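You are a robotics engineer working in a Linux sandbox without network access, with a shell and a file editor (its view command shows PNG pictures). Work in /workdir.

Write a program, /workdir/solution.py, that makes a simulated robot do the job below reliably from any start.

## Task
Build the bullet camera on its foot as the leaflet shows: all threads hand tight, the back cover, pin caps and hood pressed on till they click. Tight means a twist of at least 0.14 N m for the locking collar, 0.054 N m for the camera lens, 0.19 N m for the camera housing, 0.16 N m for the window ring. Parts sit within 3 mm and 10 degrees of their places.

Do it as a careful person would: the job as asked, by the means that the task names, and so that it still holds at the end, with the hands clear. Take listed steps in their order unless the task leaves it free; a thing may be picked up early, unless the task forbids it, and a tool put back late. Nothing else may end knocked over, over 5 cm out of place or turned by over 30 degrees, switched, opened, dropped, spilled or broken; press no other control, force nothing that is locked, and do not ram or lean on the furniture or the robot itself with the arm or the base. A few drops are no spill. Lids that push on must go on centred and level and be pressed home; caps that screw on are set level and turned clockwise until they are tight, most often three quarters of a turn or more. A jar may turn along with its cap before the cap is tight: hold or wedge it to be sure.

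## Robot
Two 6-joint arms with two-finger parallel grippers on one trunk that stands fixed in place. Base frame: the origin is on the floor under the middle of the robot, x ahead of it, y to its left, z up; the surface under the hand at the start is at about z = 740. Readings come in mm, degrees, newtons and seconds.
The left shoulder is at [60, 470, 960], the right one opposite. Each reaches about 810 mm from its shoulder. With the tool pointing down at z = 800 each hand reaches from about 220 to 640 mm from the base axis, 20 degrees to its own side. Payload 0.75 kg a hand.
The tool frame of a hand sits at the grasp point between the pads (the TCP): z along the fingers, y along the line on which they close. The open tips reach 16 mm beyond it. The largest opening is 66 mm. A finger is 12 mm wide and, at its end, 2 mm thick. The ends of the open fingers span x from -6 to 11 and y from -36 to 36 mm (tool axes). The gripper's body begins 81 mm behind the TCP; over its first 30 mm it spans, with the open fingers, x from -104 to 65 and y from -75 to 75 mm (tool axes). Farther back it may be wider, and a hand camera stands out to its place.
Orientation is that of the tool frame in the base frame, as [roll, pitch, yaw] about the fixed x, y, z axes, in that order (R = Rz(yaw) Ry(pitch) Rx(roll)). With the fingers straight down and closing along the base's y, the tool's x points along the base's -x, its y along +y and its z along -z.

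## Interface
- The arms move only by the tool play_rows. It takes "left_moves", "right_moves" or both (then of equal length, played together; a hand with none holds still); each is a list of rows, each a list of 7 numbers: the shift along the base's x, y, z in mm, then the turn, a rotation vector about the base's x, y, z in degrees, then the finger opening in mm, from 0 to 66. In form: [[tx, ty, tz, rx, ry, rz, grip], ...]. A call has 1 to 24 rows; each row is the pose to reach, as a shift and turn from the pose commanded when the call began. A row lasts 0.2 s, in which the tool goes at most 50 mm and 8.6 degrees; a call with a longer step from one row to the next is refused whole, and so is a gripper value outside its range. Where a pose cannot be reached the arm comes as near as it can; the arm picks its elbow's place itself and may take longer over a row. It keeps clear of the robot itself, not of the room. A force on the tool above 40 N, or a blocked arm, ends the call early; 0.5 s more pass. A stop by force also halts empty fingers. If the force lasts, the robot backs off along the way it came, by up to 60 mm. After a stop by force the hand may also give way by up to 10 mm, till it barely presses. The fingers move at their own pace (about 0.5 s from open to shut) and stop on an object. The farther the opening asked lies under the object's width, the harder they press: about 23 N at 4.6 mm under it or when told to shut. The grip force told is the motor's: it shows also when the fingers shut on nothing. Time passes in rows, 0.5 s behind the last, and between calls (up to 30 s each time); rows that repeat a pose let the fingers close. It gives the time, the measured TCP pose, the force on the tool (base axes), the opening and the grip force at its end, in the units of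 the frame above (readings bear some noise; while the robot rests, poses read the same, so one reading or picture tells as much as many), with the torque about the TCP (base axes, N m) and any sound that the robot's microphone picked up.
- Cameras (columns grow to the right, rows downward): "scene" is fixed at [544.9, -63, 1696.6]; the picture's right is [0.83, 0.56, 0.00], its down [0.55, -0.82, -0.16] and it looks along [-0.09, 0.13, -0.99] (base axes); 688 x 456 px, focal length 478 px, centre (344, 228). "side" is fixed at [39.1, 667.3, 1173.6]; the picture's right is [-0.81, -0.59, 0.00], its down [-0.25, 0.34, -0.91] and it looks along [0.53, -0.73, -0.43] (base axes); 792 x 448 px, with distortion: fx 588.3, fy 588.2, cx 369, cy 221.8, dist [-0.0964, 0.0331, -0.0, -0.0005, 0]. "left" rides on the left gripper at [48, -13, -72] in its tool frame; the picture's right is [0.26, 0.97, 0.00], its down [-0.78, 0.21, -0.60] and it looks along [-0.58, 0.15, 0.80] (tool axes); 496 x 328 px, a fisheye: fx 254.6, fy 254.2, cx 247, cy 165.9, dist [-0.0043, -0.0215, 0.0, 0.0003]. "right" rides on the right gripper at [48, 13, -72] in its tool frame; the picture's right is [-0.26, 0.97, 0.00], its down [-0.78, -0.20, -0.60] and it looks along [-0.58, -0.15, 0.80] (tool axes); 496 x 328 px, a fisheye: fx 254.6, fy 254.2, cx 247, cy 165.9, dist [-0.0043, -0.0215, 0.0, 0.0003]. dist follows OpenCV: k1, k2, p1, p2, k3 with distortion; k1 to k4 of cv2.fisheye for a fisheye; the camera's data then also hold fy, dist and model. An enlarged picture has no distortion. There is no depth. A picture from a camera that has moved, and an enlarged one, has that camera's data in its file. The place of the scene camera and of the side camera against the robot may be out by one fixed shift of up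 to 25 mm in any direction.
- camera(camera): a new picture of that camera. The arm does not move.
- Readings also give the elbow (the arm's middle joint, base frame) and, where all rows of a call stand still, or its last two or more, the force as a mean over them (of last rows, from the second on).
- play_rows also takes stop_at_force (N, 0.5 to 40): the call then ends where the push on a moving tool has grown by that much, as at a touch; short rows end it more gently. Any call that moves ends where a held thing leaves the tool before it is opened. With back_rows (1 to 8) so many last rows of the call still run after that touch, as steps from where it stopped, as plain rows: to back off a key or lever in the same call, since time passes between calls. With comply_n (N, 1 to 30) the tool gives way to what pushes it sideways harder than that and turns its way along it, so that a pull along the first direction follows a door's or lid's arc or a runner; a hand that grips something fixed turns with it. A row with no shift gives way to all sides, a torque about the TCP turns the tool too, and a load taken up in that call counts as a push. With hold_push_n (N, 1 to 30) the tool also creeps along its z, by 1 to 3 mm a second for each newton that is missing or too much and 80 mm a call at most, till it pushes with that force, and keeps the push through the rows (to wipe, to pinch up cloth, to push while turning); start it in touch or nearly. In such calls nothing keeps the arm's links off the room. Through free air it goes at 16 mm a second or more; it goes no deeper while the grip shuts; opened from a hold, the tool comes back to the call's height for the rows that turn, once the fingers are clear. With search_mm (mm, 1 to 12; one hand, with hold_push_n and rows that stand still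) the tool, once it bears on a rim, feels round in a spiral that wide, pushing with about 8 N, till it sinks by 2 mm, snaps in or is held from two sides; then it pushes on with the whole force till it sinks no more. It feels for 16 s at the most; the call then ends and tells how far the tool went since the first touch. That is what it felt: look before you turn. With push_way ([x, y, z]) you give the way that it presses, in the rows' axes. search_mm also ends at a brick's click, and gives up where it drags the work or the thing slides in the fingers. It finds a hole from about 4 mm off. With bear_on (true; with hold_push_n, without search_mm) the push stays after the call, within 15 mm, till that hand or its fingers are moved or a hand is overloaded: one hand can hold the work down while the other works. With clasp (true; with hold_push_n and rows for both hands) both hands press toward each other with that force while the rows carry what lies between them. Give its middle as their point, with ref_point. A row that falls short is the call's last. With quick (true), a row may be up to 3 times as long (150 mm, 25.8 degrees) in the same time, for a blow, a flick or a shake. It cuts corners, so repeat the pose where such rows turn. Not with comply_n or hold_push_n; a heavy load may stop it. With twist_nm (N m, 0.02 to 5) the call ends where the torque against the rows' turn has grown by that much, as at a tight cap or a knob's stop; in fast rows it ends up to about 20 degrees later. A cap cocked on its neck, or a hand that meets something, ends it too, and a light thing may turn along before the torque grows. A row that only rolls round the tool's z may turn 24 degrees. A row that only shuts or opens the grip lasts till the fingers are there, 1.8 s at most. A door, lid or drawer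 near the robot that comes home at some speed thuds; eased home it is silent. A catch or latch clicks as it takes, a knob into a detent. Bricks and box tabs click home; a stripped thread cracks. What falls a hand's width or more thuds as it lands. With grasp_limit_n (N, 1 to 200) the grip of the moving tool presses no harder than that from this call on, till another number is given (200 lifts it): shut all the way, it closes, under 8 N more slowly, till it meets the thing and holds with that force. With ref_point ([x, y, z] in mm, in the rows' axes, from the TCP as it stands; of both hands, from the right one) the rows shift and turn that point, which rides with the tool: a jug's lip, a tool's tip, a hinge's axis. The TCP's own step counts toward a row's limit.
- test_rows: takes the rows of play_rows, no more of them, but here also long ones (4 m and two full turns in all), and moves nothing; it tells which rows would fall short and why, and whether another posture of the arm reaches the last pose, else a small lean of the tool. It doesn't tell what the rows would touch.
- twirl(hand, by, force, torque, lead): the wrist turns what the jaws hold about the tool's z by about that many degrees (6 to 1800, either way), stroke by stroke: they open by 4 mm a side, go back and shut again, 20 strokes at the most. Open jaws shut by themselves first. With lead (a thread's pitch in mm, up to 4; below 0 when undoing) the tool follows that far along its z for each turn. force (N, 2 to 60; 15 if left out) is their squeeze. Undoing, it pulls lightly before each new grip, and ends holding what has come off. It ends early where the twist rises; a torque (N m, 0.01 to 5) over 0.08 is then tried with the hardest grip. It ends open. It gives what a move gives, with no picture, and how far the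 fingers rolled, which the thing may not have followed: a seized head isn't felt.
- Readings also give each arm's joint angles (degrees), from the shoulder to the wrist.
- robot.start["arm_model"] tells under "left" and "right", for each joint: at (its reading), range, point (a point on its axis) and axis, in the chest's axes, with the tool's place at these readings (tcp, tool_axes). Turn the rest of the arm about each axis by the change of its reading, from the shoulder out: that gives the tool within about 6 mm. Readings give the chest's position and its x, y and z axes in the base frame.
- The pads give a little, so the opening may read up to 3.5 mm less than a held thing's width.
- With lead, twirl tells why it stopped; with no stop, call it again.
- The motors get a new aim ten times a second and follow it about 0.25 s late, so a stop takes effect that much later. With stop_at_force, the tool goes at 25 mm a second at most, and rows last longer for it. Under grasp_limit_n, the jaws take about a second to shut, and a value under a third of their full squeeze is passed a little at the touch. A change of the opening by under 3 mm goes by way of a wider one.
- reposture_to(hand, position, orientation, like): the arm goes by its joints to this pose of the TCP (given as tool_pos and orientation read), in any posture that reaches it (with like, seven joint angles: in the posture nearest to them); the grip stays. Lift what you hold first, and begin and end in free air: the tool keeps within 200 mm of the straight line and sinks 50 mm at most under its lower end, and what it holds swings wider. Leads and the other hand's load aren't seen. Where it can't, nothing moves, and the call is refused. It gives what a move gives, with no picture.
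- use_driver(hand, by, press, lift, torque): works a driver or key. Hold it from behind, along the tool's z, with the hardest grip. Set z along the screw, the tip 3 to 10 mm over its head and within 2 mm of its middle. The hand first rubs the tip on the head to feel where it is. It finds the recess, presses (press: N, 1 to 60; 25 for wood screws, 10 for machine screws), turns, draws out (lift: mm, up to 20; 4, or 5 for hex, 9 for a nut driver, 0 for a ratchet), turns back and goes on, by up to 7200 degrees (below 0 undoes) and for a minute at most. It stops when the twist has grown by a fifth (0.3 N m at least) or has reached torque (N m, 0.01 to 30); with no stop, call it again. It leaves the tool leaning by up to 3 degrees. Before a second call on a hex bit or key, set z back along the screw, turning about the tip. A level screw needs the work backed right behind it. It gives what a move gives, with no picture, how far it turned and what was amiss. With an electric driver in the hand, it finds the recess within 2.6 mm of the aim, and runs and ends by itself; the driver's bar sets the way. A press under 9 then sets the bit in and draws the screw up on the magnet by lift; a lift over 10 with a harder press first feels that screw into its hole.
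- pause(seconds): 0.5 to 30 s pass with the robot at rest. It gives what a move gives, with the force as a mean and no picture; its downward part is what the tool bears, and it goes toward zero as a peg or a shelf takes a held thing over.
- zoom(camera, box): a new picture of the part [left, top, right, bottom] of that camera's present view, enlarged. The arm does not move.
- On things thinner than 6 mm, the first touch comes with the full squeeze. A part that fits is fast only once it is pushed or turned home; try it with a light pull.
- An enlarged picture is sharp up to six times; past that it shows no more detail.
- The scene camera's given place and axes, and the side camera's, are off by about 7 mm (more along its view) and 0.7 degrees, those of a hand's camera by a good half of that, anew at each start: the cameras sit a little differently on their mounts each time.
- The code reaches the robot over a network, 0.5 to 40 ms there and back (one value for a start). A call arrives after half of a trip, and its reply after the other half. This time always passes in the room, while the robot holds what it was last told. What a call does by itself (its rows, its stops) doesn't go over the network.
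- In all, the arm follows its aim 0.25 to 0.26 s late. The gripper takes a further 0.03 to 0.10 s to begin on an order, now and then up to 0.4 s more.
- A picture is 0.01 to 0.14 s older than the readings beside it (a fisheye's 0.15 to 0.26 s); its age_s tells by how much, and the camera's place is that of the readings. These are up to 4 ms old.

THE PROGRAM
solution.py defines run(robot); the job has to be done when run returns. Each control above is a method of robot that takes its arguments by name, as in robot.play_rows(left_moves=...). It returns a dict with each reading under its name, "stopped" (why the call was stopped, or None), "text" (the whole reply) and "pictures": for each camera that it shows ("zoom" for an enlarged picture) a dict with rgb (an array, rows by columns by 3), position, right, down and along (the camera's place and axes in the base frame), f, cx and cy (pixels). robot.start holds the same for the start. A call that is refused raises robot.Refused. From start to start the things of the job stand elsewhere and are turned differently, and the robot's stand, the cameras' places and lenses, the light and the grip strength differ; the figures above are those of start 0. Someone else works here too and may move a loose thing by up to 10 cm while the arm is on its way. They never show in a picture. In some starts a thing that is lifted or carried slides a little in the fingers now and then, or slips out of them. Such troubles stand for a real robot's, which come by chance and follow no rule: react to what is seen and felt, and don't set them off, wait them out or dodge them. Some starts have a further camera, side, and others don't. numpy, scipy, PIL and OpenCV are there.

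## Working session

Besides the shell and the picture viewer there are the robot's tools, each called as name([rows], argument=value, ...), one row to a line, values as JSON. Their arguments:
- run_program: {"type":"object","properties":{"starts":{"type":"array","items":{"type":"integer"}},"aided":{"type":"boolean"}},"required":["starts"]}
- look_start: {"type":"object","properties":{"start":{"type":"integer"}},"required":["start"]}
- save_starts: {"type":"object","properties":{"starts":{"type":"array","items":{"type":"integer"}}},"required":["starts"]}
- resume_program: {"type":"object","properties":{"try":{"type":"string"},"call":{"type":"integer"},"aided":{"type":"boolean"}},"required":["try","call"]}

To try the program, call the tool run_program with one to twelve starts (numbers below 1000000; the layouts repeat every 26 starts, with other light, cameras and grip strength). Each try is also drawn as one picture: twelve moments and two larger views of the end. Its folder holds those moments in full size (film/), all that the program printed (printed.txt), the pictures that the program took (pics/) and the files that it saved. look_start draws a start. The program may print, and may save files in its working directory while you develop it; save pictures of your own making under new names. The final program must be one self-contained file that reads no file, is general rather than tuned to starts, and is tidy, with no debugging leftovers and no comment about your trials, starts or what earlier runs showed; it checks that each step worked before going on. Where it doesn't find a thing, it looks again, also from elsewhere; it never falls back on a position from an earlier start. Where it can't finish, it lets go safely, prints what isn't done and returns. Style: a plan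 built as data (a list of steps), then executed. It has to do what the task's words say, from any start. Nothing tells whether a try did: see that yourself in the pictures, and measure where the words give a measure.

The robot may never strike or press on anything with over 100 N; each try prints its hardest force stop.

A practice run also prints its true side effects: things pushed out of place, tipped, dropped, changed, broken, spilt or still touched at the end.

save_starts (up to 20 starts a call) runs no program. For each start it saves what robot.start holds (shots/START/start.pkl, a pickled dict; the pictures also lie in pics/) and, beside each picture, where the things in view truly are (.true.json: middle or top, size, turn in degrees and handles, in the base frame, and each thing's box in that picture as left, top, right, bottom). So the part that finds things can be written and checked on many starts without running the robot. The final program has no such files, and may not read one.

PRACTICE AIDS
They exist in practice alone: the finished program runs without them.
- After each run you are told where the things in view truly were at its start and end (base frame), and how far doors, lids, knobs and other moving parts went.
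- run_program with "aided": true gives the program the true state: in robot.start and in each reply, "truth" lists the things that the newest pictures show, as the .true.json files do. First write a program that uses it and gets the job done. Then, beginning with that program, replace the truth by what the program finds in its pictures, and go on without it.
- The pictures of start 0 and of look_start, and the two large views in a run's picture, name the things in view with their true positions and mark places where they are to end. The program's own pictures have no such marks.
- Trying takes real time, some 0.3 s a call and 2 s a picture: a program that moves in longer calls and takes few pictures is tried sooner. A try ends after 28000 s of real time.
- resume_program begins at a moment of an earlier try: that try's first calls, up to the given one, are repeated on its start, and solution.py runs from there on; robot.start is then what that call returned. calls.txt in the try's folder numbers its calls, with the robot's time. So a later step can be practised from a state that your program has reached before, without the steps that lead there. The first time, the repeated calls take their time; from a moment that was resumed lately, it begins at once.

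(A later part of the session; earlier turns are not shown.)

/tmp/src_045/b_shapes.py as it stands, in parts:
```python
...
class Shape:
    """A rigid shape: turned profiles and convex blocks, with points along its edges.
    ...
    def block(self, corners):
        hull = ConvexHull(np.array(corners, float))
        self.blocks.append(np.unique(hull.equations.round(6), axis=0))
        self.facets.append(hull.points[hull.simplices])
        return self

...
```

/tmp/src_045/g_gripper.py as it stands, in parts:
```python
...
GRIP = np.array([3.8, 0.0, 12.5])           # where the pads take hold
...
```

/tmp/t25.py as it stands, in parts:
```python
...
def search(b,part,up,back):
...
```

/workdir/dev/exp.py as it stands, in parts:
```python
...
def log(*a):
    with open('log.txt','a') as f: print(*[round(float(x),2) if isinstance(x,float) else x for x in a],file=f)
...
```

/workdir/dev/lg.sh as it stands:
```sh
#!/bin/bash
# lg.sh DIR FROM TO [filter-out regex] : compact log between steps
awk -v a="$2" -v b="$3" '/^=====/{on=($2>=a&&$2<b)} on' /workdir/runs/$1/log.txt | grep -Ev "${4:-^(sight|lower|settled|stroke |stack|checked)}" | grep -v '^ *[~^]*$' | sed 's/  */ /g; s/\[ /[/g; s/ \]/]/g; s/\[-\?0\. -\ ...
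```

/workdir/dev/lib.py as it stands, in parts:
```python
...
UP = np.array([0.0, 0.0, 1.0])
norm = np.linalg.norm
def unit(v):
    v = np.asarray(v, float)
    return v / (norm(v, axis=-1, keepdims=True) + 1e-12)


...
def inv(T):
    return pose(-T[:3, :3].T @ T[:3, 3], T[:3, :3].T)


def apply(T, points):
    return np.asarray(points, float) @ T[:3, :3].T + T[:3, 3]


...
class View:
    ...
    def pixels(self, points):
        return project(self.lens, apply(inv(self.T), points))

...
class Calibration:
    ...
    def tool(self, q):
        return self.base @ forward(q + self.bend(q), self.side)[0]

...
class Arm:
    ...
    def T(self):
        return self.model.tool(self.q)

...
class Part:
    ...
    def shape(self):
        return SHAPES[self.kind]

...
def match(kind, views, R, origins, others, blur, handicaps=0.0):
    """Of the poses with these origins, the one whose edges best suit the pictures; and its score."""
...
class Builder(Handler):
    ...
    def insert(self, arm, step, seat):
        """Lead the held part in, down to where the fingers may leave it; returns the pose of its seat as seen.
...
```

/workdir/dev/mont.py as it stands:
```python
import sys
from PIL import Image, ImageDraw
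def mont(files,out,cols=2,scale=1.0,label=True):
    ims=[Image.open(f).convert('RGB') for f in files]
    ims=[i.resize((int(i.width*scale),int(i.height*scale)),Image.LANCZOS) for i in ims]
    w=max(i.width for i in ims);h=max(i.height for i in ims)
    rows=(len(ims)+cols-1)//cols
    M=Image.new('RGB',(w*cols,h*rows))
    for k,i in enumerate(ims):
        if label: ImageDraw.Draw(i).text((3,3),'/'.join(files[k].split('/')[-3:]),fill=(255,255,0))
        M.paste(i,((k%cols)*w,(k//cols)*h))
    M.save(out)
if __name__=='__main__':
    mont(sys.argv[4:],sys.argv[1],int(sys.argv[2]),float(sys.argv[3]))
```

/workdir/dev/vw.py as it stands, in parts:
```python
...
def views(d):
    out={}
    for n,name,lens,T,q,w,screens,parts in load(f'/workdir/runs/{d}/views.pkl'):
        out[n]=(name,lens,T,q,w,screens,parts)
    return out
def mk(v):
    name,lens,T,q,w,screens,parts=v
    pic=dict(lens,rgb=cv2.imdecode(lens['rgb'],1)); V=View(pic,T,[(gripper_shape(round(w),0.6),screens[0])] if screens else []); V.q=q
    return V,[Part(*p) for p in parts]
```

```bash
cd /workdir; dev/lg.sh 045_start157 11 100 '^(sight|stroke |checked|lower|settled)' | head -150; cat src/k2_finding.py
```

```text
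===== 11 cap t 1504.0 call 1137 cpu 145 real 1838 rss 261
plan cap [-117. 26. 6.] tilt 0 cost 6.5 left lean 15 grasp 15 w 9.0 22.0 LAST t 1504.0
seen v144 cap 0.95/0 [-0.4 0.1 0.4 0.5 -0.1 -0.] at [-116.9 25.9 0.3] tilt 0.5 
closed 8.0 [0.27 -0.71 -0.81]
stack v145 0.77/258 [0.2 -0. 0.1 -0.1 0.1 -0.1] at [0.7 -0.7 30.1] tilt 0.1 [-2.3 -0.9 1.1]
held v145 cap 0.61/96 [-0.1 0.1 1.3 0.1 0.5 -0.] at [1.7 -16.4 111.5] tilt 0.7 
stack v147 0.79/411 [-0.7 0.3 -0.4 0. -0.1 0.8] at [0. -0.4 29.6] tilt 0.1 [-1.8 -1.1 1.8]
held v147 cap 0.58/84 [-0.2 0.4 -0.2 0.7 0. -0.] at [-0.1 -17.5 96.8] tilt 2.1 
inserted [0.13 -0.08 2.74 1.42 1.62 -0.95]
stack v149 0.80/287 [0. -0.7 0.2 0. 0.1 0.1] at [0.1 -1. 30.2] tilt 0.1 [-2.2 -0.6 1.2]
placed v149 cap 0.76/159 [0.4 0.3 -0.3 1.7 -1.7 0.] at [0.3 -17.7 96.2] tilt 2.4 
stack v151 0.73/380 [0. 0.7 0.6 -0.1 0. 0.3] at [0. -0.3 30.6] tilt 0.1 [-0.8 -1.2 0.4]
placed v151 cap 0.84/167 [-0.4 -0.2 0.7 -1.9 1.6 0.] at [-0.1 -17.2 96.8] tilt 0.2 
press 3 [0.18 0.86 0.09] [-10.5 7.2 4.4] []
press 6 [-0.11 1.9 -1.45] [-7.4 6.2 6.7] []
press 9 [-0.29 0.67 -1.92] [-6.5 5.1 9.] []
HEARD snap
press 12 [0.63 0.09 -2.31] [-5.4 4.4 12.3] ['snap']
stack v153 0.73/380 [-0.3 0.2 0.5 -0.1 0. -0.1] at [-0.3 -0.2 30.5] tilt 0.1 [-0.4 -0.7 0.5]
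placed v153 cap 0.87/172 [-0.1 -0. -0.7 -0.6 0.1 0.] at [-0.6 -17.3 95.5] tilt 0.7 
===== 12 cap t 1587.7 call 1207 cpu 150 real 1951 rss 261
plan cap [122. -265. -5.] tilt 24 cost 15.7 right lean 49 grasp 25 w 9.0 22.0 to [-170. -85. 0.] t0 t 1587.7
seen v155 cap 0.53/0 [-2.1 0.6 -0.3 -0.1 -0.3 -0.] at [121.9 -264.5 -11.1] tilt 23.9 
closed 7.3 [-0.2 -2.62 0.05]
held v156 cap 0.28/67 [-1.7 -1.4 4.8 -0.5 -0.3 0.] at [-175.2 -85.7 17.3] tilt 1.0 
plan cap [-173. -83. 6.] tilt 0 cost 2.4 left lean 15 grasp 15 w 9.0 22.0 LAST t 1624.2
seen v157 cap 0.26/0 [-2.8 1.5 11.7 -168.2 -64.2 -0.1] at [-175.9 -81.9 11.7] tilt 179.9 
seen v157 cap 0.21/0 [-4.6 2.5 -0.3 0. -0. 0.] at [-177.7 -80.8 -0.3] tilt 0.0 
TROUBLE the cap is not where it was 
plan cap [-173. -83. 6.] tilt 0 cost 2.4 left lean 15 grasp 15 w 9.0 22.0 LAST t 1712.0
seen v158 cap 0.20/0 [-2.8 3.4 -0.2 0. -0. 0.] at [-175.8 -79.9 -0.2] tilt 0.0 
seen v158 cap 0.23/0 [-4.1 4.1 -0.3 -0. -0. -0.] at [-177.1 -79.3 -0.3] tilt 0.0 
TROUBLE the cap is not where it was 
plan cap [-173. -83. 6.] tilt 0 cost 2.4 left lean 15 grasp 15 w 9.0 22.0 LAST t 1799.4
seen v159 cap 0.22/0 [-2.8 3.5 -0.2 0. -0. 0.] at [-175.9 -79.9 -0.2] tilt 0.0 
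seen v159 cap 0.24/0 [-3.6 3.9 -0.2 -0. -0. -0.] at [-176.7 -79.5 -0.2] tilt 0.0 
TROUBLE the cap is not where it was 
plan cap [-173. -83. 6.] tilt 0 cost 2.4 left lean 15 grasp 15 w 9.0 22.0 LAST t 1885.6
seen v160 cap 0.16/0 [-4.1 1.1 -0.3 0. -0.1 -0.] at [-177.2 -82.3 -0.3] tilt 0.1 
seen v160 cap 0.23/0 [-3.5 3.8 -0.2 0. 0. -0.] at [-176.5 -79.6 -0.2] tilt 0.0 
TROUBLE the cap is not where it was 
plan cap [-173. -83. 6.] tilt 0 cost 2.4 left lean 15 grasp 15 w 9.0 22.0 LAST t 1970.3
seen v161 cap 0.14/0 [-2.6 3.3 -0.2 -0. -0. -0.] at [-175.7 -80.1 -0.2] tilt 0.0 
seen v161 cap 0.15/0 [-3.6 3.9 -0.2 0. -0. 0.] at [-176.7 -79.5 -0.2] tilt 0.0 
TROUBLE the cap is not where it was 
plan cap [-173. -83. 6.] tilt 0 cost 2.4 left lean 15 grasp 15 w 9.0 22.0 LAST t 2057.1
seen v162 cap 0.24/0 [-2.9 3.5 -0.2 0.1 -0. -0.] at [-176. -79.9 -0.2] tilt 0.1 
seen v162 cap 0.19/0 [-3.1 3.4 -0.3 0. -0. -0.] at [-176.2 -79.9 -0.3] tilt 0.0 
TROUBLE the cap is not where it was 
inspected v163 cap 0.63/0 at [-181.1 -85.2 4.3] tilt 90.7 
plan cap [-175. -83. 4.] tilt 91 cost 19.2 left lean 1 grasp -90 w 9.0 22.0 to [-170. -91. 4.] t90 t 2159.7
seen v165 cap 0.90/0 [0.5 -0.7 -0.2 0.1 -0.2 0.2] at [-180.6 -85.9 4.1] tilt 90.6 
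closed 8.0 [0.65 1.06 -0.11]
held v166 cap 0.79/53 [0.3 0.2 0.7 0.6 0. 0.2] at [-170. -91.6 15.6] tilt 89.5 
inspected v167 cap 0.66/0 at [-171.7 -89.3 4.3] tilt 91.1 
plan cap [-172. -83. 4.] tilt 91 cost 12.1 left lean 36 grasp 55 w 9.0 22.0 LAST t 2198.3
seen v169 cap 0.82/0 [-0.5 -0.5 -0.2 2.4 -0. 1.4] at [-172.2 -89.8 4.1] tilt 88.7 
closed 8.0 [0.72 0.05 0.09]
stack v170 0.70/225 [0.3 -0.4 0.5 -0. 0.2 0.6] at [0.1 -0.6 30.5] tilt 0.2 [-1.6 -1.3 0.8]
held v170 cap 0.86/109 [0.1 2. 0.3 -0.8 1.3 -0.] at [-0.8 18.9 110.3] tilt 1.8 
stack v172 0.78/434 [0.6 0.7 0.5 0.1 0.1 -1.2] at [0.6 0.1 30.5] tilt 0.2 [-0.5 -0.4 0.2]
held v172 cap 0.83/89 [0.2 0.7 0.2 -0.4 -0. 0.] at [2.4 15.8 101.7] tilt 2.7 
inserted [1.37 -1.09 6.69 -1.59 2.13 1.23]
stack v174 0.75/500 [0.4 0.1 0.4 -0. 0. -0.] at [0.9 0.3 30.4] tilt 0.0 [-1.4 -2.1 1.]
held v174 cap 0.47/66 [-0.1 0.3 0.3 -0. -0.4 0.] at [2. 20. 92.5] tilt 3.2 
inserted [0.79 2.73 -2.42 -3.09 0.58 1.64]
stack v176 0.75/382 [-0.4 0. 1. -0. 0.1 0.] at [0.5 0.3 31.] tilt 0.1 [-1.3 -2.1 0.5]
placed v176 cap 0.86/125 [0.3 -0. 0.2 -0.6 -0.1 -0.] at [1. 17.2 96.7] tilt 0.6 
stack v178 0.77/401 [-0.7 0.1 0.1 -0.3 0. 0.8] at [-0.3 0.3 30.1] tilt 0.3 [-1.1 -2.3 1.6]
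placed v178 cap 0.28/130 [-0.5 -0.4 -1.2 -0.7 -0.3 -0.] at [-0.7 16.8 94.6] tilt 1.4 
TROUBLE the cap is not where it was put 
stack v180 0.79/310 [-0.1 0.2 0.4 0.1 0.6 0.] at [-0.4 0.4 30.4] tilt 0.6 [-0.2 -0.6 -0.]
placed v180 cap 0.29/148 [0.6 1.2 1.2 -0.9 -1.6 -0.] at [-0. 18.5 96.9] tilt 2.4 
stack v182 0.80/281 [0.1 -0.4 -0.2 -0.1 0.5 0.] at [-0.6 0. 29.8] tilt 0.5 [-0.8 -0.8 0.9]
placed v182 cap 0.29/136 [1.5 1. -1. -0.4 -0.2 -0.] at [0.7 18. 95.5] tilt 0.4 
TROUBLE no cap is in sight 
GAVE UP the cap could not be put on
===== 99 end t 2377.7 call 1797 cpu 222 real 2943 rss 264
# ---------------------------------------------------------------- looking for the parts

# Where the left hand looks from (place, yaw and tilt of the tool); the right hand's looks are their mirror images.
LOOKS = (((-235, 130, 190), -10, -12), ((-120, 120, 150), -55, 0), ((-190, 230, 170), -80, 0), ((-225, 300, 190), 0, -10),
         ((-50, 300, 170), -10, 0), ((10, 200, 170), -20, 8), ((-40, 170, 130), -70, 15), ((-130, 20, 140), -10, 15),
         ((-35, 35, 175), -45, 30))


class Finder(Bench):
    """Finds the mat and the parts that lie about on it."""

    def find_kit(self):
        """Put both arms' models into the frame of the mat."""
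        for x, y, z in ((320, 240, 1000), (400, 200, 1080), (280, 330, 1080)):
            views = []
            for arm in self.arms:
                arm.follow([inverse(inv(arm.shoulder) @ tool_pose((x, y * arm.side, z), -20 * arm.side, 0), arm.side)])
            for arm in self.arms:
                arm.shift(np.zeros(3))
                views.append(arm.view())
            picture = arm.ask("camera", camera="scene")["pictures"]["scene"]
            kit = find_mat(views + [View(picture, camera_pose(picture))])
            if kit is not None:
                break
        else:
            raise Trouble("the kit's mat is not in sight")
        for arm in self.arms:
            arm.model = Calibration(arm.side, inv(kit) @ arm.shoulder, arm.mount0)
            arm.follow([arm.park])
        self.parts += [Part(kind, pose(at)) for kind, at in STANDS.items()]

    def look_round(self, arm, stray):
        """Pictures of this arm's half of the mat, from places that stray that far from the usual ones."""
        views, terrain, mirror = [], self.terrain(), (1, arm.side, 1)
        for i, (point, yaw, tilt) in enumerate(LOOKS):
            new = len(arm.model.sightings) < 2
            T = tool_pose(np.add(point, stray) * mirror, yaw * arm.side, tilt)
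            while terrain.room(lift(-35) @ within_reach(arm, T)[None], int(WIDEST)) < 12:
                T = lift(10) @ T
            arm.opening = 40 if new and i == 1 else WIDEST
            self.travel(arm, within_reach(arm, T))
            if new:
                arm.shift(np.zeros(3))
                arm.sight_fingers()
            views.append(self.sight(arm, 60 if new else 12))
        self.park(arm)
        return views

    def viewpoints(self, part):
        """Two arms and poses of their tools that show the part from near by, from different sides."""
        point, terrain, around, options = part.middle, self.terrain(), self.terrain(part), []
        grid = np.array(list(itertools.product((140, 180, 230), range(-120, 121, 15), (-15, 0, 15, 30))))
        for arm in self.arms:
            eyes = np.array([eye_pose(arm, point, distance + KINDS[part.kind].width / 2, heading(arm, point) + yaw, 54 - tilt, tilt)
                             for distance, yaw, tilt in grid])
            rays = unit(apply_all(eyes, arm.model.mount[None, :3, 3]) - point)
            hidden = (around.above(point + rays * np.arange(6, 130, 2)[:, None], 3) < 0).any(1)
            costs = strain(arm, eyes) + grid[:, 0] / 30 + np.abs(grid[:, 2] - 10) / 20 + 8 * hidden
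            costs[terrain.room(lift(-12) @ eyes, int(WIDEST)) < 12] = np.inf
            options += [(cost, arm, eye, ray[0]) for cost, eye, ray in zip(costs, eyes, rays) if np.isfinite(cost)]
        options = sorted(options, key=lambda option: option[0])[:150]
        if len(options) < 2:
            return []
        pair = min(itertools.combinations(options, 2),
                   key=lambda pair: pair[0][0] + pair[1][0] + 8 * max(0.0, pair[0][3] @ pair[1][3] - 0.55))
        return [option[1:3] for option in pair]

    def inspect(self, part, strays=()):
        """Settle from two close pictures how a part lies, there or shifted by one of the strays; returns whether it shows at all."""
        views = []
        for arm, eye in self.viewpoints(part):
            arm.opening = WIDEST
            self.travel(arm, eye)
            wide = self.sight(arm)
            views.append(arm.view(part.middle, 32 + KINDS[part.kind].width))
            views[-1].T, views[-1].slop = wide.T @ inv(camera_pose(wide.lens)) @ camera_pose(views[-1].lens), (0.5, 0.5)
        if views:
            turns, others = [part.T[:3, :3], *postures(part.kind)], [p for p in self.parts if p is not part]
            for place in (part.middle + [0 * UP, *strays]) * (1, 1, 0):
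                part.quality, T = examine(part.kind, views, place, 3 + 0.3 * KINDS[part.kind].width, turns, others)
                if part.quality > 0.45:
                    break
            part.T = right_way_round(part.kind, views, T)
            dbg("inspected", part.kind, Fit(part.T, part.quality, 0, None, np.zeros((2, 3))), part.T, views)
        return part.quality > 0.45

    def follow_up(self, part):
        """Find a part that may have rolled or toppled since it was let go."""
        step = 7 + 0.3 * KINDS[part.kind].width
        if not self.inspect(part, [ring * step * rot(UP * yaw)[:, 0] for ring in (1, 2) for yaw in range(0, 360, 60 // ring)]):
            raise Lost(f"the {part.kind} has rolled away")

    def missing(self):
        return [name for name, kind in KINDS.items() for _ in range(kind.count - sum(p.kind == name for p in self.parts))]

    def take_stock(self):
        """Find the mat and the parts; what is not seen at first is looked for from other places."""
        self.find_kit()
        for attempt in range(3):
            if self.missing():
                self.survey(attempt)

    def survey(self, attempt):
        """Look over the whole mat: check the parts that are known, and find those that are not."""
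        stray = 12 * min(attempt, 3) * (rot(UP * 130 * attempt)[:, 0] + UP / 2)
        views, mistaken = [view for arm in self.arms for view in self.look_round(arm, stray)], []
        for part in [p for p in self.parts if not p.fitted]:
            quality, _ = polish(part.kind, nearest_views(views, part.kind, part.middle), part.T, (1, 1, 0.5), 1, self.screens(part))
            dbg("checked", part.kind, quality)
            if self.on_camera(part) or quality < 0.38 and not (quality > 0.15 and self.inspect(part)):
                self.parts.remove(part)
        for _ in range(5):
            found, self.clutter = find_parts(views, self.parts, self.missing(), mistaken)
            self.parts += found
            dbg("found", *found)
            doubted = [part for part in found if part.quality < 0.75 or angle(part.T[:3, 2], UP) > 3]
            wrong = {part: Part(part.kind, part.T) for part in doubted}
            wrong = {part: first for part, first in wrong.items() if not self.inspect(part)}
            self.parts, mistaken = [p for p in self.parts if p not in wrong], [*mistaken, *wrong.values()]
            if not wrong:
                break
```

```bash
cd /workdir; r=runs/045_start161; python dev/mont.py /tmp/a.png 4 0.7 $r/v090* $r/v091* $r/v092* $r/v093* $r/v098* $r/v099* $r/v100* $r/v101* $r/v102* $r/v103* $r/v104* $r/v105*; r=runs/045_start157; python dev/mont.py /tmp/b.png 4 0.7 $r/v169* $r/v170* $r/v171* $r/v172* $r/v173* $r/v174* $r/v175* $r/v176* $r/v177* $r/v178* $r/v179* $r/v180*;  dev/lg.sh 045_start157 12 100 '^(sight|stroke )' | grep -A75 'LAST t 2198' | cut -c1-120
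```

```text
plan cap [-172. -83. 4.] tilt 91 cost 12.1 left lean 36 grasp 55 w 9.0 22.0 LAST t 2198.3
seen v169 cap 0.82/0 [-0.5 -0.5 -0.2 2.4 -0. 1.4] at [-172.2 -89.8 4.1] tilt 88.7 
settled 1 [0.01 0.3 0.83]
closed 8.0 [0.72 0.05 0.09]
stack v170 0.70/225 [0.3 -0.4 0.5 -0. 0.2 0.6] at [0.1 -0.6 30.5] tilt 0.2 [-1.6 -1.3 0.8]
held v170 cap 0.86/109 [0.1 2. 0.3 -0.8 1.3 -0.] at [-0.8 18.9 110.3] tilt 1.8 
settled 1 [-0.55 0.81 -0.25]
settled 1 [-0.47 -0.11 -0.73]
lower 0 [-0.09 0.11 4.78] [-13.7 4.6 1.7]
lower 0 [1.15 -0.56 4.32] [1.6 1.1 4.9]
lower 0 [1.13 -0.61 3.99] [4.7 -0.4 5.2]
lower 1 [0.28 0.42 4.07] [-8.7 1.9 0.9]
lower 2 [0.51 0.2 3.97] [-12.1 5.2 5.2]
lower 3 [-0.34 0.36 4.17] [-6.2 3.4 -0.8]
lower 4 [1.07 -0.81 4.42] [-13.4 5.7 4.9]
lower 5 [1.24 0.08 4.22] [3. -0.8 4.9]
lower 6 [0.7 0.11 4.24] [-4.7 2.7 -1.1]
lower 7 [2.17 -0.38 4.31] [-14. 5.8 6.7]
lower 8 [1.61 -0.4 4.39] [11.8 -4.1 -3.]
stack v172 0.78/434 [0.6 0.7 0.5 0.1 0.1 -1.2] at [0.6 0.1 30.5] tilt 0.2 [-0.5 -0.4 0.2]
held v172 cap 0.83/89 [0.2 0.7 0.2 -0.4 -0. 0.] at [2.4 15.8 101.7] tilt 2.7 
inserted [1.37 -1.09 6.69 -1.59 2.13 1.23]
settled 3 [-0.2 0.31 -0.72]
lower 0 [1.53 -0.52 5.22] [6.5 -1.5 4.9]
lower 0 [1.89 -0.33 4.97] [4.1 -1.7 6.3]
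lower 0 [1.88 0.13 4.88] [10. -2.5 7.]
lower 0 [1.83 0.47 4.85] [10.4 -2.3 4.1]
lower 0 [1.44 0.48 4.79] [11.5 -3. 6.1]
lower 1 [-0.14 1.34 4.17] [1.7 -1.1 3.8]
lower 0 [0.58 4.21 -3.84] [1.2 -1. 8.4]
stack v174 0.75/500 [0.4 0.1 0.4 -0. 0. -0.] at [0.9 0.3 30.4] tilt 0.0 [-1.4 -2.1 1.]
held v174 cap 0.47/66 [-0.1 0.3 0.3 -0. -0.4 0.] at [2. 20. 92.5] tilt 3.2 
inserted [0.79 2.73 -2.42 -3.09 0.58 1.64]
stack v176 0.75/382 [-0.4 0. 1. -0. 0.1 0.] at [0.5 0.3 31.] tilt 0.1 [-1.3 -2.1 0.5]
placed v176 cap 0.86/125 [0.3 -0. 0.2 -0.6 -0.1 -0.] at [1. 17.2 96.7] tilt 0.6 
stack v178 0.77/401 [-0.7 0.1 0.1 -0.3 0. 0.8] at [-0.3 0.3 30.1] tilt 0.3 [-1.1 -2.3 1.6]
placed v178 cap 0.28/130 [-0.5 -0.4 -1.2 -0.7 -0.3 -0.] at [-0.7 16.8 94.6] tilt 1.4 
TROUBLE the cap is not where it was put 
stack v180 0.79/310 [-0.1 0.2 0.4 0.1 0.6 0.] at [-0.4 0.4 30.4] tilt 0.6 [-0.2 -0.6 -0.]
placed v180 cap 0.29/148 [0.6 1.2 1.2 -0.9 -1.6 -0.] at [-0. 18.5 96.9] tilt 2.4 
checked housing 0.97
checked hood 0.88
checked window 0.74
checked cap 0.1
stack v182 0.80/281 [0.1 -0.4 -0.2 -0.1 0.5 0.] at [-0.6 0. 29.8] tilt 0.5 [-0.8 -0.8 0.9]
placed v182 cap 0.29/136 [1.5 1. -1. -0.4 -0.2 -0.] at [0.7 18. 95.5] tilt 0.4 
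TROUBLE no cap is in sight 
GAVE UP the cap could not be put on
===== 99 end t 2377.7 call 1797 cpu 222 real 2943 rss 264
```

View /tmp/a.png

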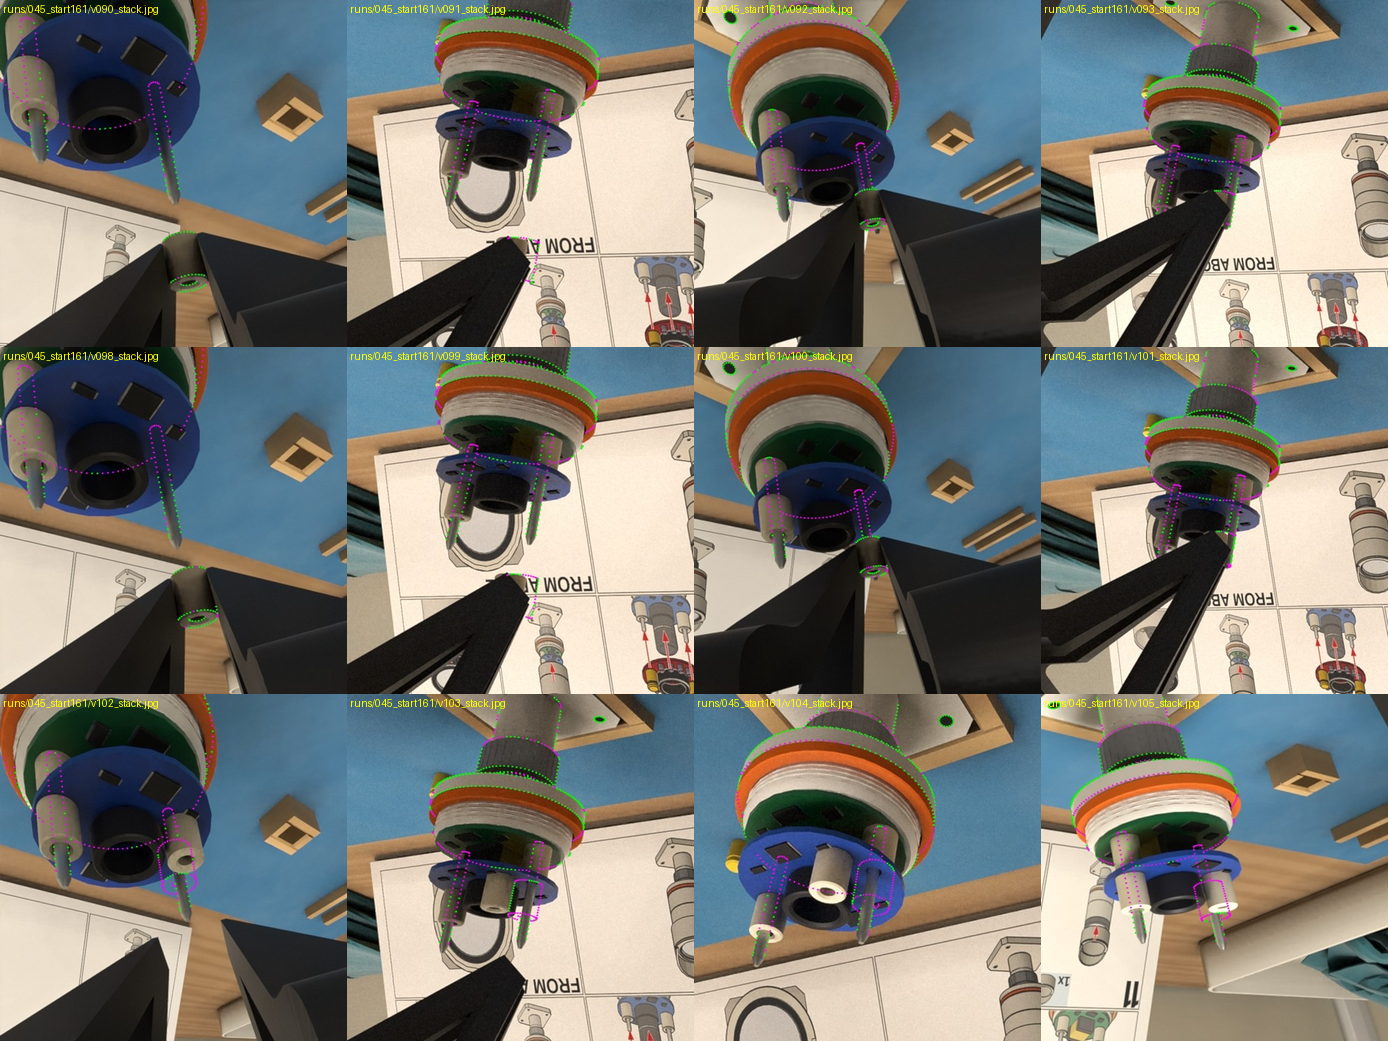

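View /tmp/b.png

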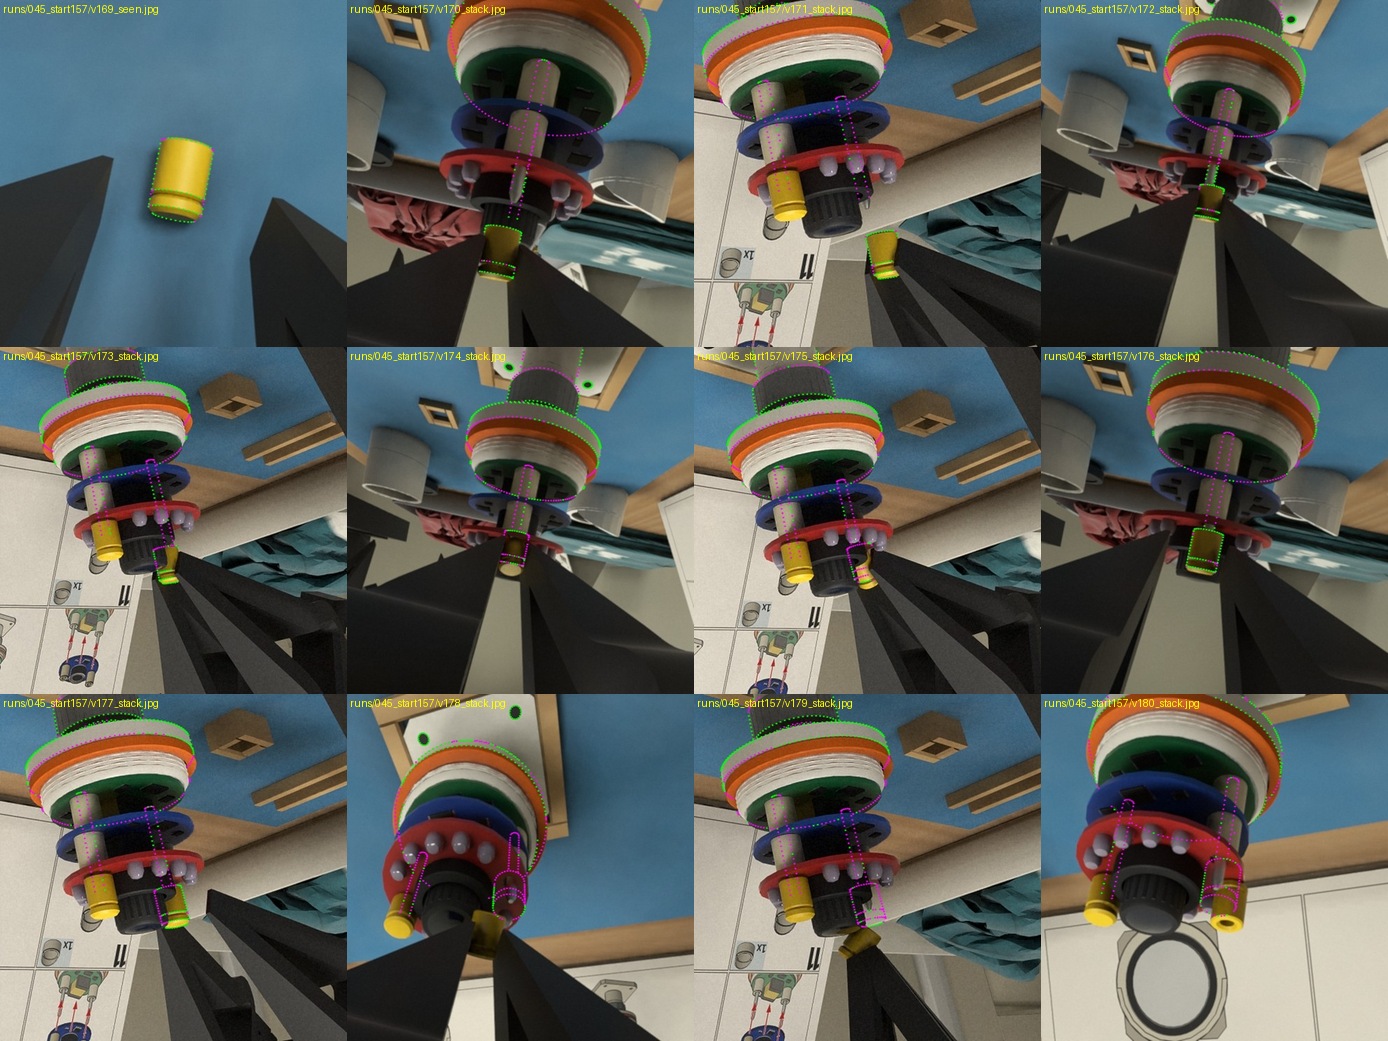

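```bash
cd /workdir; cat > /tmp/t2.py <<'EOF'
import sys,time; sys.path.insert(0,'/workdir/dev')
from vw import *
from lib import *
V=views('045_start161'); ims=[]
for n in (88,89,90,91,92,93,100,101):
    v,parts=mk(V[n]); own=n-(n%2); tool=V[own][5][0]; c=v.pixels(apply(tool,GRIP)).astype(int)
    im=cv2.copyMakeBorder(v.rgb,80,80,80,80,0); raw=im[c[1]:c[1]+160,c[0]:c[0]+160]
    raw=np.uint8(255*(raw/255.)**0.6); ims.append(cv2.resize(raw,(400,400),interpolation=cv2.INTER_CUBIC))
    sp=min([p for p in parts if p.kind=='spacer' and not p.fitted],key=lambda p:norm(p.middle-tool[:3,3]))
    print(n,'grip pt of part in tool',apply(inv(tool)@sp.T,UP*7.5).round(1),'GRIP',GRIP,'ray',unit(sp.middle-v.T[:3,3]).round(2),'tool y',tool[:3,1].round(2))
cv2.imwrite('/tmp/a.png',np.vstack([np.hstack(ims[:4]),np.hstack(ims[4:])])[...,::-1])
EOF
python /tmp/t2.py; cat > /tmp/t3.py <<'EOF'
import glob,re,numpy as np
rows=[]
for f in sorted(glob.glob('/workdir/runs/04[245]_start*/log.txt')):
    L=open(f).read().split('\n'); kind=None
    for i,l in enumerate(L):
        m=re.match(r'===== (\d+) (\w+)',l)
        if m: kind=m.group(2); stepn=int(m.group(1))
        if l.startswith('inserted') and kind in('spacer','cap'):
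            v=np.array(re.findall(r'-?\d+\.?\d*',l),float); nxt=[x for x in L[i+1:i+8] if x.startswith(('placed','held','lower'))][:1]
            acc=bool(nxt) and nxt[0].startswith('placed'); sh=float(re.search(r'(\d\.\d+)/',nxt[0]).group(1)) if acc else None
            rows.append((kind,stepn,np.hypot(*v[:2]),v[2],acc,sh,f.split('/')[-2]))
for k in('spacer','cap'):
    a=[r for r in rows if r[0]==k and r[4]]; o=np.array([r[2] for r in a]); print(k,'accepted',len(a),'of',len([r for r in rows if r[0]==k]),'offset pct',np.percentile(o,[50,90,97,100]).round(2))
    print(' big/low:',[(r[6],r[1],round(r[2],2),r[3],r[5]) for r in a if r[2]>1.2 or r[5]<0.55])
    print(' rejected:',[(r[6][-3:],r[1],round(r[2],1),r[3]) for r in rows if r[0]==k and not r[4]])
EOF
python /tmp/t3.py; cat src/g_gripper.py; sed -n 1,75p src/j_planning.py
```

```text
88 grip pt of part in tool [ 3.  -0.  12.6] GRIP [ 3.8  0.  12.5] ray [ 0.66  0.62 -0.41] tool y [-0.76  0.65  0.01]
89 grip pt of part in tool [ 3.  -0.  12.6] GRIP [ 3.8  0.  12.5] ray [ 0.75 -0.65 -0.15] tool y [-0.76  0.65  0.01]
90 grip pt of part in tool [ 2.  -0.3 12.3] GRIP [ 3.8  0.  12.5] ray [ 0.65  0.64 -0.42] tool y [-0.78  0.62 -0.  ]
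91 grip pt of part in tool [ 2.  -0.3 12.3] GRIP [ 3.8  0.  12.5] ray [ 0.75 -0.65 -0.15] tool y [-0.78  0.62 -0.  ]
92 grip pt of part in tool [ 1.5 -0.5 13.3] GRIP [ 3.8  0.  12.5] ray [ 0.65  0.63 -0.42] tool y [-0.78  0.63 -0.  ]
93 grip pt of part in tool [ 1.5 -0.5 13.3] GRIP [ 3.8  0.  12.5] ray [ 0.73 -0.63 -0.24] tool y [-0.78  0.63 -0.  ]
100 grip pt of part in tool [ 1.3 -0.6 13.5] GRIP [ 3.8  0.  12.5] ray [ 0.65  0.62 -0.44] tool y [-0.77  0.64  0.  ]
101 grip pt of part in tool [ 1.3 -0.6 13.5] GRIP [ 3.8  0.  12.5] ray [ 0.74 -0.63 -0.23] tool y [-0.77  0.64  0.  ]
spacer accepted 136 of 143 offset pct [0.54 1.18 2.16 3.17]
 big/low: [('042_start82', 7, np.float64(1.28), np.float64(8.58), 0.8), ('042_start86', 5, np.float64(1.77), np.float64(15.84), 0.8), ('042_start91', 5, np.float64(2.78), np.float64(16.92), 0.86), ('042_start98', 8, np.float64(3.15), np.float64(6.45), 0.65), ('044_start110', 7, np.float64(1.7), np.float64(7.92), 0.71), ('044_start122', 4, np.float64(2.23), np.float64(15.66), 0.8), ('044_start122', 8, np.float64(1.44), np.float64(7.81), 0.79), ('044_start131', 5, np.float64(1.34), np.float64(17.3), 0.81), ('044_start134', 8, np.float64(1.88), np.float64(5.35), 0.79), ('045_start161', 8, np.float64(3.17), np.float64(9.0), 0.2), ('045_start162', 4, np.float64(1.54), np.float64(18.03), 0.78), ('045_start164', 4, np.float64(1.26), np.float64(17.54), 0.87), ('045_start165', 5, np.float64(2.18), np.float64(18.3), 0.92)]
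 rejected: [('t78', 4, np.float64(0.6), np.float64(34.55)), ('t83', 4, np.float64(3.0), np.float64(34.02)), ('t91', 5, np.float64(1.0), np.float64(33.35)), ('122', 4, np.float64(3.7), np.float64(22.34)), ('161', 8, np.float64(3.2), np.float64(8.33)), ('161', 8, np.float64(0.3), np.float64(20.44)), ('162', 7, np.float64(1.1), np.float64(20.07))]
cap accepted 60 of 68 offset pct [0.79 1.65 2.14 2.84]
 big/low: [('042_start100', 11, np.float64(1.61), np.float64(0.85), 0.75), ('044_start107', 12, np.float64(1.38), np.float64(1.35), 0.66), ('044_start108', 12, np.float64(1.54), np.float64(3.09), 0.83), ('044_start110', 11, np.float64(1.79), np.float64(1.24), 0.8), ('044_start114', 11, np.float64(1.21), np.float64(1.9), 0.76), ('044_start114', 12, np.float64(2.05), np.float64(1.67), 0.85), ('044_start122', 12, np.float64(1.26), np.float64(1.79), 0.73), ('045_start157', 12, np.float64(2.84), np.float64(-2.42), 0.86), ('045_start159', 11, np.float64(2.04), np.float64(1.41), 0.73), ('045_start159', 12, np.float64(1.79), np.float64(2.18), 0.84), ('045_start162', 11, np.float64(1.63), np.float64(2.62), 0.78), ('045_start163', 11, np.float64(2.43), np.float64(1.04), 0.76), ('045_start167', 11, np.float64(1.23), np.float64(1.54), 0.77)]
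 rejected: [('100', 12, np.float64(1.3), np.float64(5.96)), ('100', 12, np.float64(0.9), np.float64(5.91)), ('100', 12, np.float64(1.5), np.float64(5.43)), ('122', 12, np.float64(3.3), np.float64(8.04)), ('157', 12, np.float64(1.8), np.float64(6.69)), ('160', 12, np.float64(1.2), np.float64(7.01)), ('160', 12, np.float64(1.5), np.float64(6.62)), ('160', 12, np.float64(2.2), np.float64(6.45))]
# ---------------------------------------------------------------- the gripper, in its tool frame

GRIP = np.array([3.8, 0.0, 12.5])           # where the pads take hold
TIP = np.array([8.7, 0.0, 15.0])            # the lowest edge of the fingers when they lean
WIDEST, FULL = 66.0, 200.0                  # the largest opening, and no limit on the squeeze
GRIPPER_CORE = np.array([(0, 0, -z) for z in (0, 50, 100, 150)] + [(0, 55, -85), (0, -55, -85), (-90, 0, -120), (45, 0, -90)])


@functools.lru_cache(None)
def gripper_shape(opening, padding=0.0):
    s = Shape()
    for side in (-1, 1):
        tip = itertools.product((-1.1 - padding, 8.7 + padding), (-padding, 2 + padding), [15 + padding])
        root = itertools.product((-17 - padding, 18 + padding), (4.4 - padding, 21.4 + padding), [-30])
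        s.block([(x, side * (opening / 2 + y), z) for x, y, z in (*tip, *root)])
    for side in (-1, 1):
        s.box((-26, 19 if padding else 30), side * (opening / 2 + np.array([4, 28])), (-75, -30), edges=False)
    s.box((-30, 20), (-77, 77), (-100, -72), edges=False)
    if not padding:
        s.box((20, 66), (-25, 25), (-110, -64), edges=False)
        s.box((-115, -25), (-25, 25), (-140, -95), edges=False)
        s.box((-32, 32), (-35, 35), (-260, -100), edges=False)
    return s


def finger_edges(opening):
    s = Shape(1.2)
    seen = (unit((1, 0, -1)),) * 2
    for side in (-1, 1):
        for a, b in (((-1.1, 0, 15), (-16.95, 4.47, -30)), ((-1.1, 0, 15), (8.7, 0, 15)),
                     ((8.7, 1.97, 15), (18.02, 21.35, -30))):
            s.line(*((x, side * (opening / 2 + y), z) for x, y, z in (a, b)), seen)
    return s


def grasp_pose(height, yaw, tilt):
    """The tool's pose in the frame of a part that it holds at that height of its axis."""
    return tool_pose((0, 0, height), yaw, tilt) @ pose(-GRIP)


@functools.lru_cache(None)
def gripper_points(opening):
    """Points on the fingers, and points on the rest of the gripper."""
    shape = gripper_shape(opening)
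    tips = np.vstack(shape.facets[:2]).reshape(-1, 3)
    return np.vstack([np.unique(tips, axis=0), shape.surface(5, slice(2))]), shape.surface(14, slice(2, None))
# ---------------------------------------------------------------- choosing grasps

# Grasps form a table. Its columns go round the part's axis; its rows are tilts of a grip on the sides, then two grips on the ends.
TILTS, YAWS = np.arange(-180, 180, 5), np.arange(0, 360, 10)
TURNS = np.array([[grasp_pose(0, yaw, tilt) for yaw in YAWS] for tilt in TILTS])
END_GRIPS = np.array([[tool_pose((0, 0, 0), yaw, 90, roll) @ pose(-GRIP) for yaw in YAWS] for roll in (-90, 90)])


def strain(arm, poses):
    """How awkward tool poses are for an arm; infinite where it cannot take them."""
    q = arm.model.joints(poses)
    spare = np.minimum(q - LOWEST, HIGHEST - q)
    clear = (apply_all(forward(q, arm.side)[0], GRIPPER_CORE)[..., ::2] > TRUNK).any(-1).all(-1)
    cost = (np.maximum(1 - spare / (18, 20, 29, 66, 21, 26), 0) ** 2 * (2, 3, 4.2, 3.5, 3, 2.5)).sum(-1)
    cost += (q[..., 3] / 70) ** 2 + 1.5 * np.maximum(2.5 - spare[..., 1], 0) ** 2
    return np.where((spare > 0).all(-1) & clear, cost, np.inf)


def within_limits(arm, poses, grace):
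    q = arm.model.joints(poses)
    return ((q > LOWEST - grace) & (q < HIGHEST + (grace, 1, grace, grace, grace, grace))).all()


def opening_for(kind, spare=13):
    return int(min(WIDEST, round(KINDS[kind].width + spare)))


def leeway(kind, T, poses):
    """How far back from those poses the fingers come and go, if the part at T nearly fills them."""
    return unit(np.cross(T[:3, 2], poses[..., :3, 1])) * 22 * (KINDS[kind].width > WIDEST - 6)


@dataclass
class Holds:
    """The table of grasps of a part in one pose: each arm's cost, the tool's pose, the width gripped and the opening."""
    costs: np.ndarray
    poses: np.ndarray
    widths: np.ndarray
    openings: np.ndarray


def holds(arms, kind, T, terrain, rise, spares, climb=0.0):
    """All ways to hold a part at T and rise from there, with the fingers opened by one of the spares more than its width.

    To clear the terrain, they may take it up to climb higher.
    """
    poses = np.vstack([T @ lift(KINDS[kind].height) @ TURNS, T @ lift(length(kind) / 2) @ END_GRIPS])
    widths = np.r_[np.full(len(TURNS), KINDS[kind].width), np.full(len(END_GRIPS), length(kind))][:, None] + 0 * YAWS
    lean = np.degrees(np.arccos(np.clip(-poses[..., 2, 2], -1, 1)))
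    costs, steep = np.full((len(arms), *lean.shape), np.inf), poses[lean < 58]
    costs[:, lean < 58] = [np.maximum(strain(arm, steep), 0.5 * strain(arm, lift(rise) @ steep)) for arm in arms]
    costs += (lean / 38) ** 2 + 6 * poses[..., 2, 1] ** 2
    costs[:, len(TURNS):] += 1 if KINDS[kind].width < 20 else np.inf
    best, openings, climbs = np.full(lean.shape, np.inf), 0 * widths, np.zeros((*lean.shape, 3))
    for (i, spare), width in itertools.product(enumerate(spares), np.unique(widths)):
        cells = np.nonzero(np.isfinite(costs).any(0) & (widths == width) & (best > 3 * i))
        opening, tools = int(min(WIDEST, round(width + spare))), poses[cells]
        fingers = apply_all(tools, gripper_points(opening)[0])
        up = np.clip(1.4 - terrain.above(fingers, 1).min(1), 0, climb)
        shifts = 0.7 * up[:, None] * tools[:, :3, 2] * (1, 1, 0) * (T[2, 2] > 0.9)
        shifts[:, 2] = up = np.clip(1.4 - terrain.above(fingers + shifts[:, None], 1).min(1), 0, climb)
        tools[:, :3, 3] += shifts
        room = terrain.room(tools, opening)
        if leeway(kind, T, tools).any():
            tools[:, :3, 3] += leeway(kind, T, tools)
            room = np.minimum(room, terrain.room(tools, opening))
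        extra = np.where(room > 0, np.interp(room, Terrain.MARGINS, (6, 2, 0.6, 0)), np.inf) + 3 * i + (up / 3) ** 2
        better = extra < best[cells]
        cells = tuple(index[better] for index in cells)
        best[cells], openings[cells], climbs[cells] = extra[better], opening, shifts[better]
    poses[..., :3, 3] += climbs
    return Holds(costs + best, poses, widths, openings)


def cheapest_leg(start, end, symmetry):
```

View /tmp/a.png

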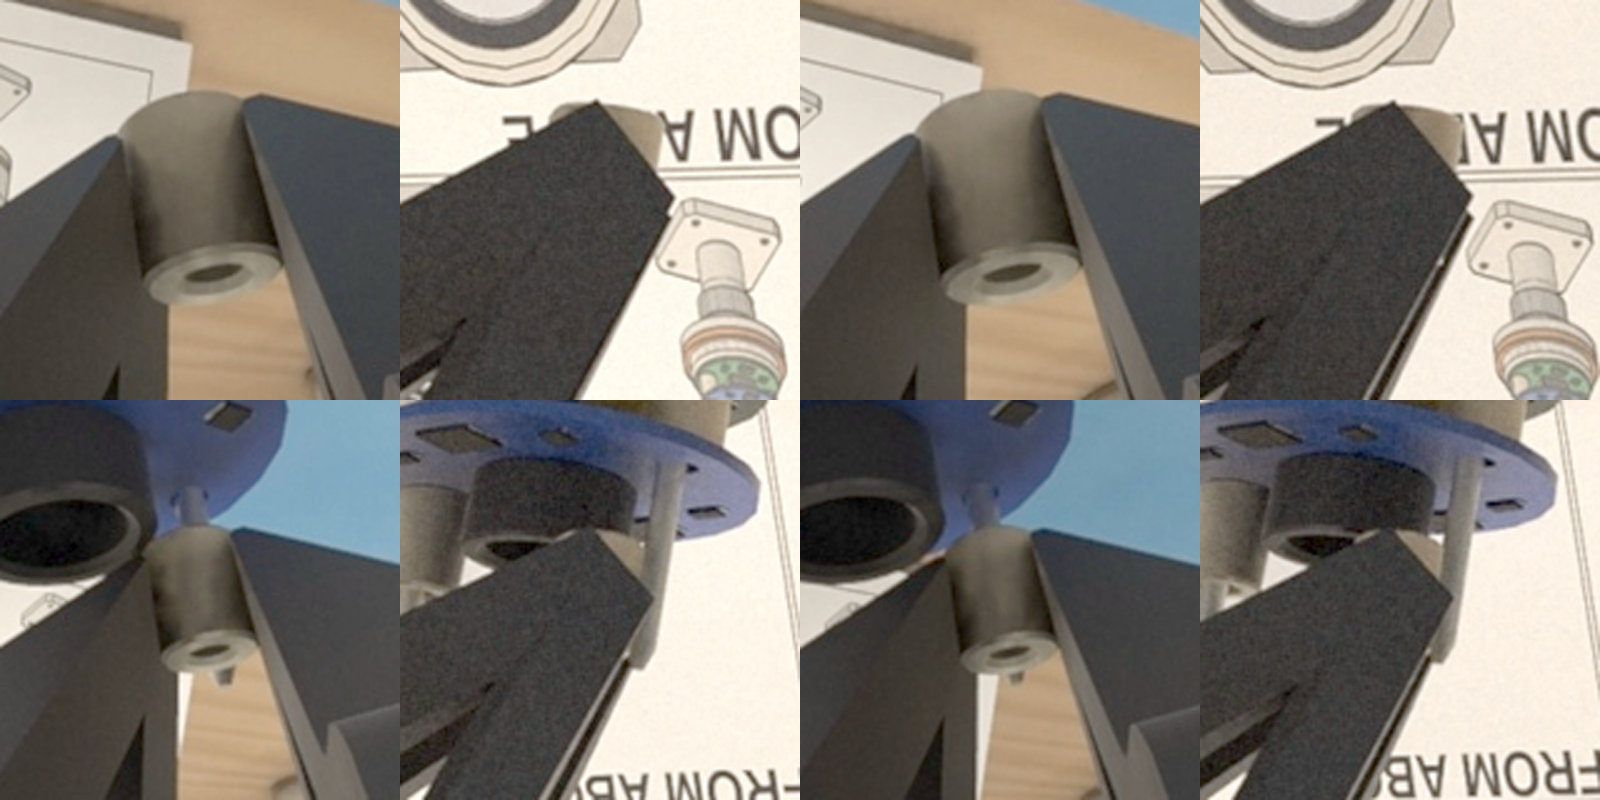

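```bash
cd /workdir; cat > /tmp/t4.py <<'EOF'
import sys,time; sys.path.insert(0,'/workdir/dev')
from vw import *
from lib import *
import lib
def fingers(opening):
    s=Shape(1.0)
    for side in (-1,1):
        tip=itertools.product((-1.1,8.7),(0,2),[15]); root=itertools.product((-17,18),(4.4,21.4),[-30])
        s.block([(x,side*(opening/2+y),z) for x,y,z in (*tip,*root)])
    return s
def draw(im,v,shape,T,col):
    for f in shape.facets:
        P=v.pixels(apply(T,np.array(f).reshape(-1,3))); cv2.polylines(im,[cv2.convexHull(np.int32(P*8))],True,col,1,cv2.LINE_AA,3)
ims=[]
for run,ns in (('045_start161',(91,93,99,101)),('045_start157',(171,173)),('045_start160',()),):
  V=views(run)
  for n in ns:
    v,parts=mk(V[n]); tool=V[n-1][5][0]; w=V[n-1][4]; c=v.pixels(apply(tool,GRIP)).astype(int)
    im=np.uint8(255*(v.rgb/255.)**0.6).copy(); draw(im,v,fingers(round(w+1)),tool,(255,0,0))
    sp=min([p for p in parts if p.kind in('spacer','cap') and not p.fitted],key=lambda p:norm(p.middle-tool[:3,3]))
    cv2.polylines(im,[cv2.convexHull(np.int32(v.pixels(sp.points)*8))],True,(0,255,0),1,cv2.LINE_AA,3)
    im=cv2.copyMakeBorder(im,100,100,100,100,0); ims.append(cv2.resize(im[c[1]:c[1]+200,c[0]:c[0]+200],(450,450),interpolation=cv2.INTER_CUBIC))
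cv2.imwrite('/tmp/a.png',np.vstack([np.hstack(ims[:3]),np.hstack(ims[3:6])])[...,::-1])
EOF
python /tmp/t4.py; sed -n 1,164p src/b_shapes.py | grep -n "def \|\"\"\"" ; grep -n "fingers" runs/045_start161/log.txt
```

```text
4:    """A rigid shape: turned profiles and convex blocks, with points along its edges.
8:    """
10:    def __init__(self, step=1.5):
19:    def _tag(self, name):
23:    def _add(self, points, tangent, face_a, face_b, crease, name):
28:    def circle(self, r, z, at=(0, 0), faces=((0, 1), (0, 1)), crease=True):
36:    def ring(self, r, *heights):
37:        """Lines that run round a wall."""
42:    def line(self, a, b, faces=(UP, UP), crease=True):
49:    def lathe(self, profile, at=(0, 0)):
50:        """A turned solid. The corners (r, z[, mark]) go up the outside and down the inside.
54:        """
70:    def block(self, corners):
76:    def box(self, x, y, z, crease=True, edges=True):
86:    def include(self, other, T):
87:        """Take in another shape, which stands upright at T."""
102:    def surface(self, step, blocks=slice(None)):
103:        """Points all over the shape, about step apart."""
116:    def outline(self, eye):
117:        """The edge points that face the eye: places, tangents, outward directions and tags."""
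138:    def hides(self, points, eye):
139:        """Which of the points this shape hides from the eye."""
2:fingers left 0.97 [ 1.34 -1.62  6.27  0.02 -0.33 -0.2 ]
4:fingers left 1.0 [ 1.18 -1.66  6.15  0.03 -0.18 -0.26]
13:fingers right 0.97 [ 0.25 -1.18 -9.5   0.24 -0.26  0.73]
15:fingers right 0.98 [ 0.2  -1.19 -9.71  0.2  -0.21  0.76]
```

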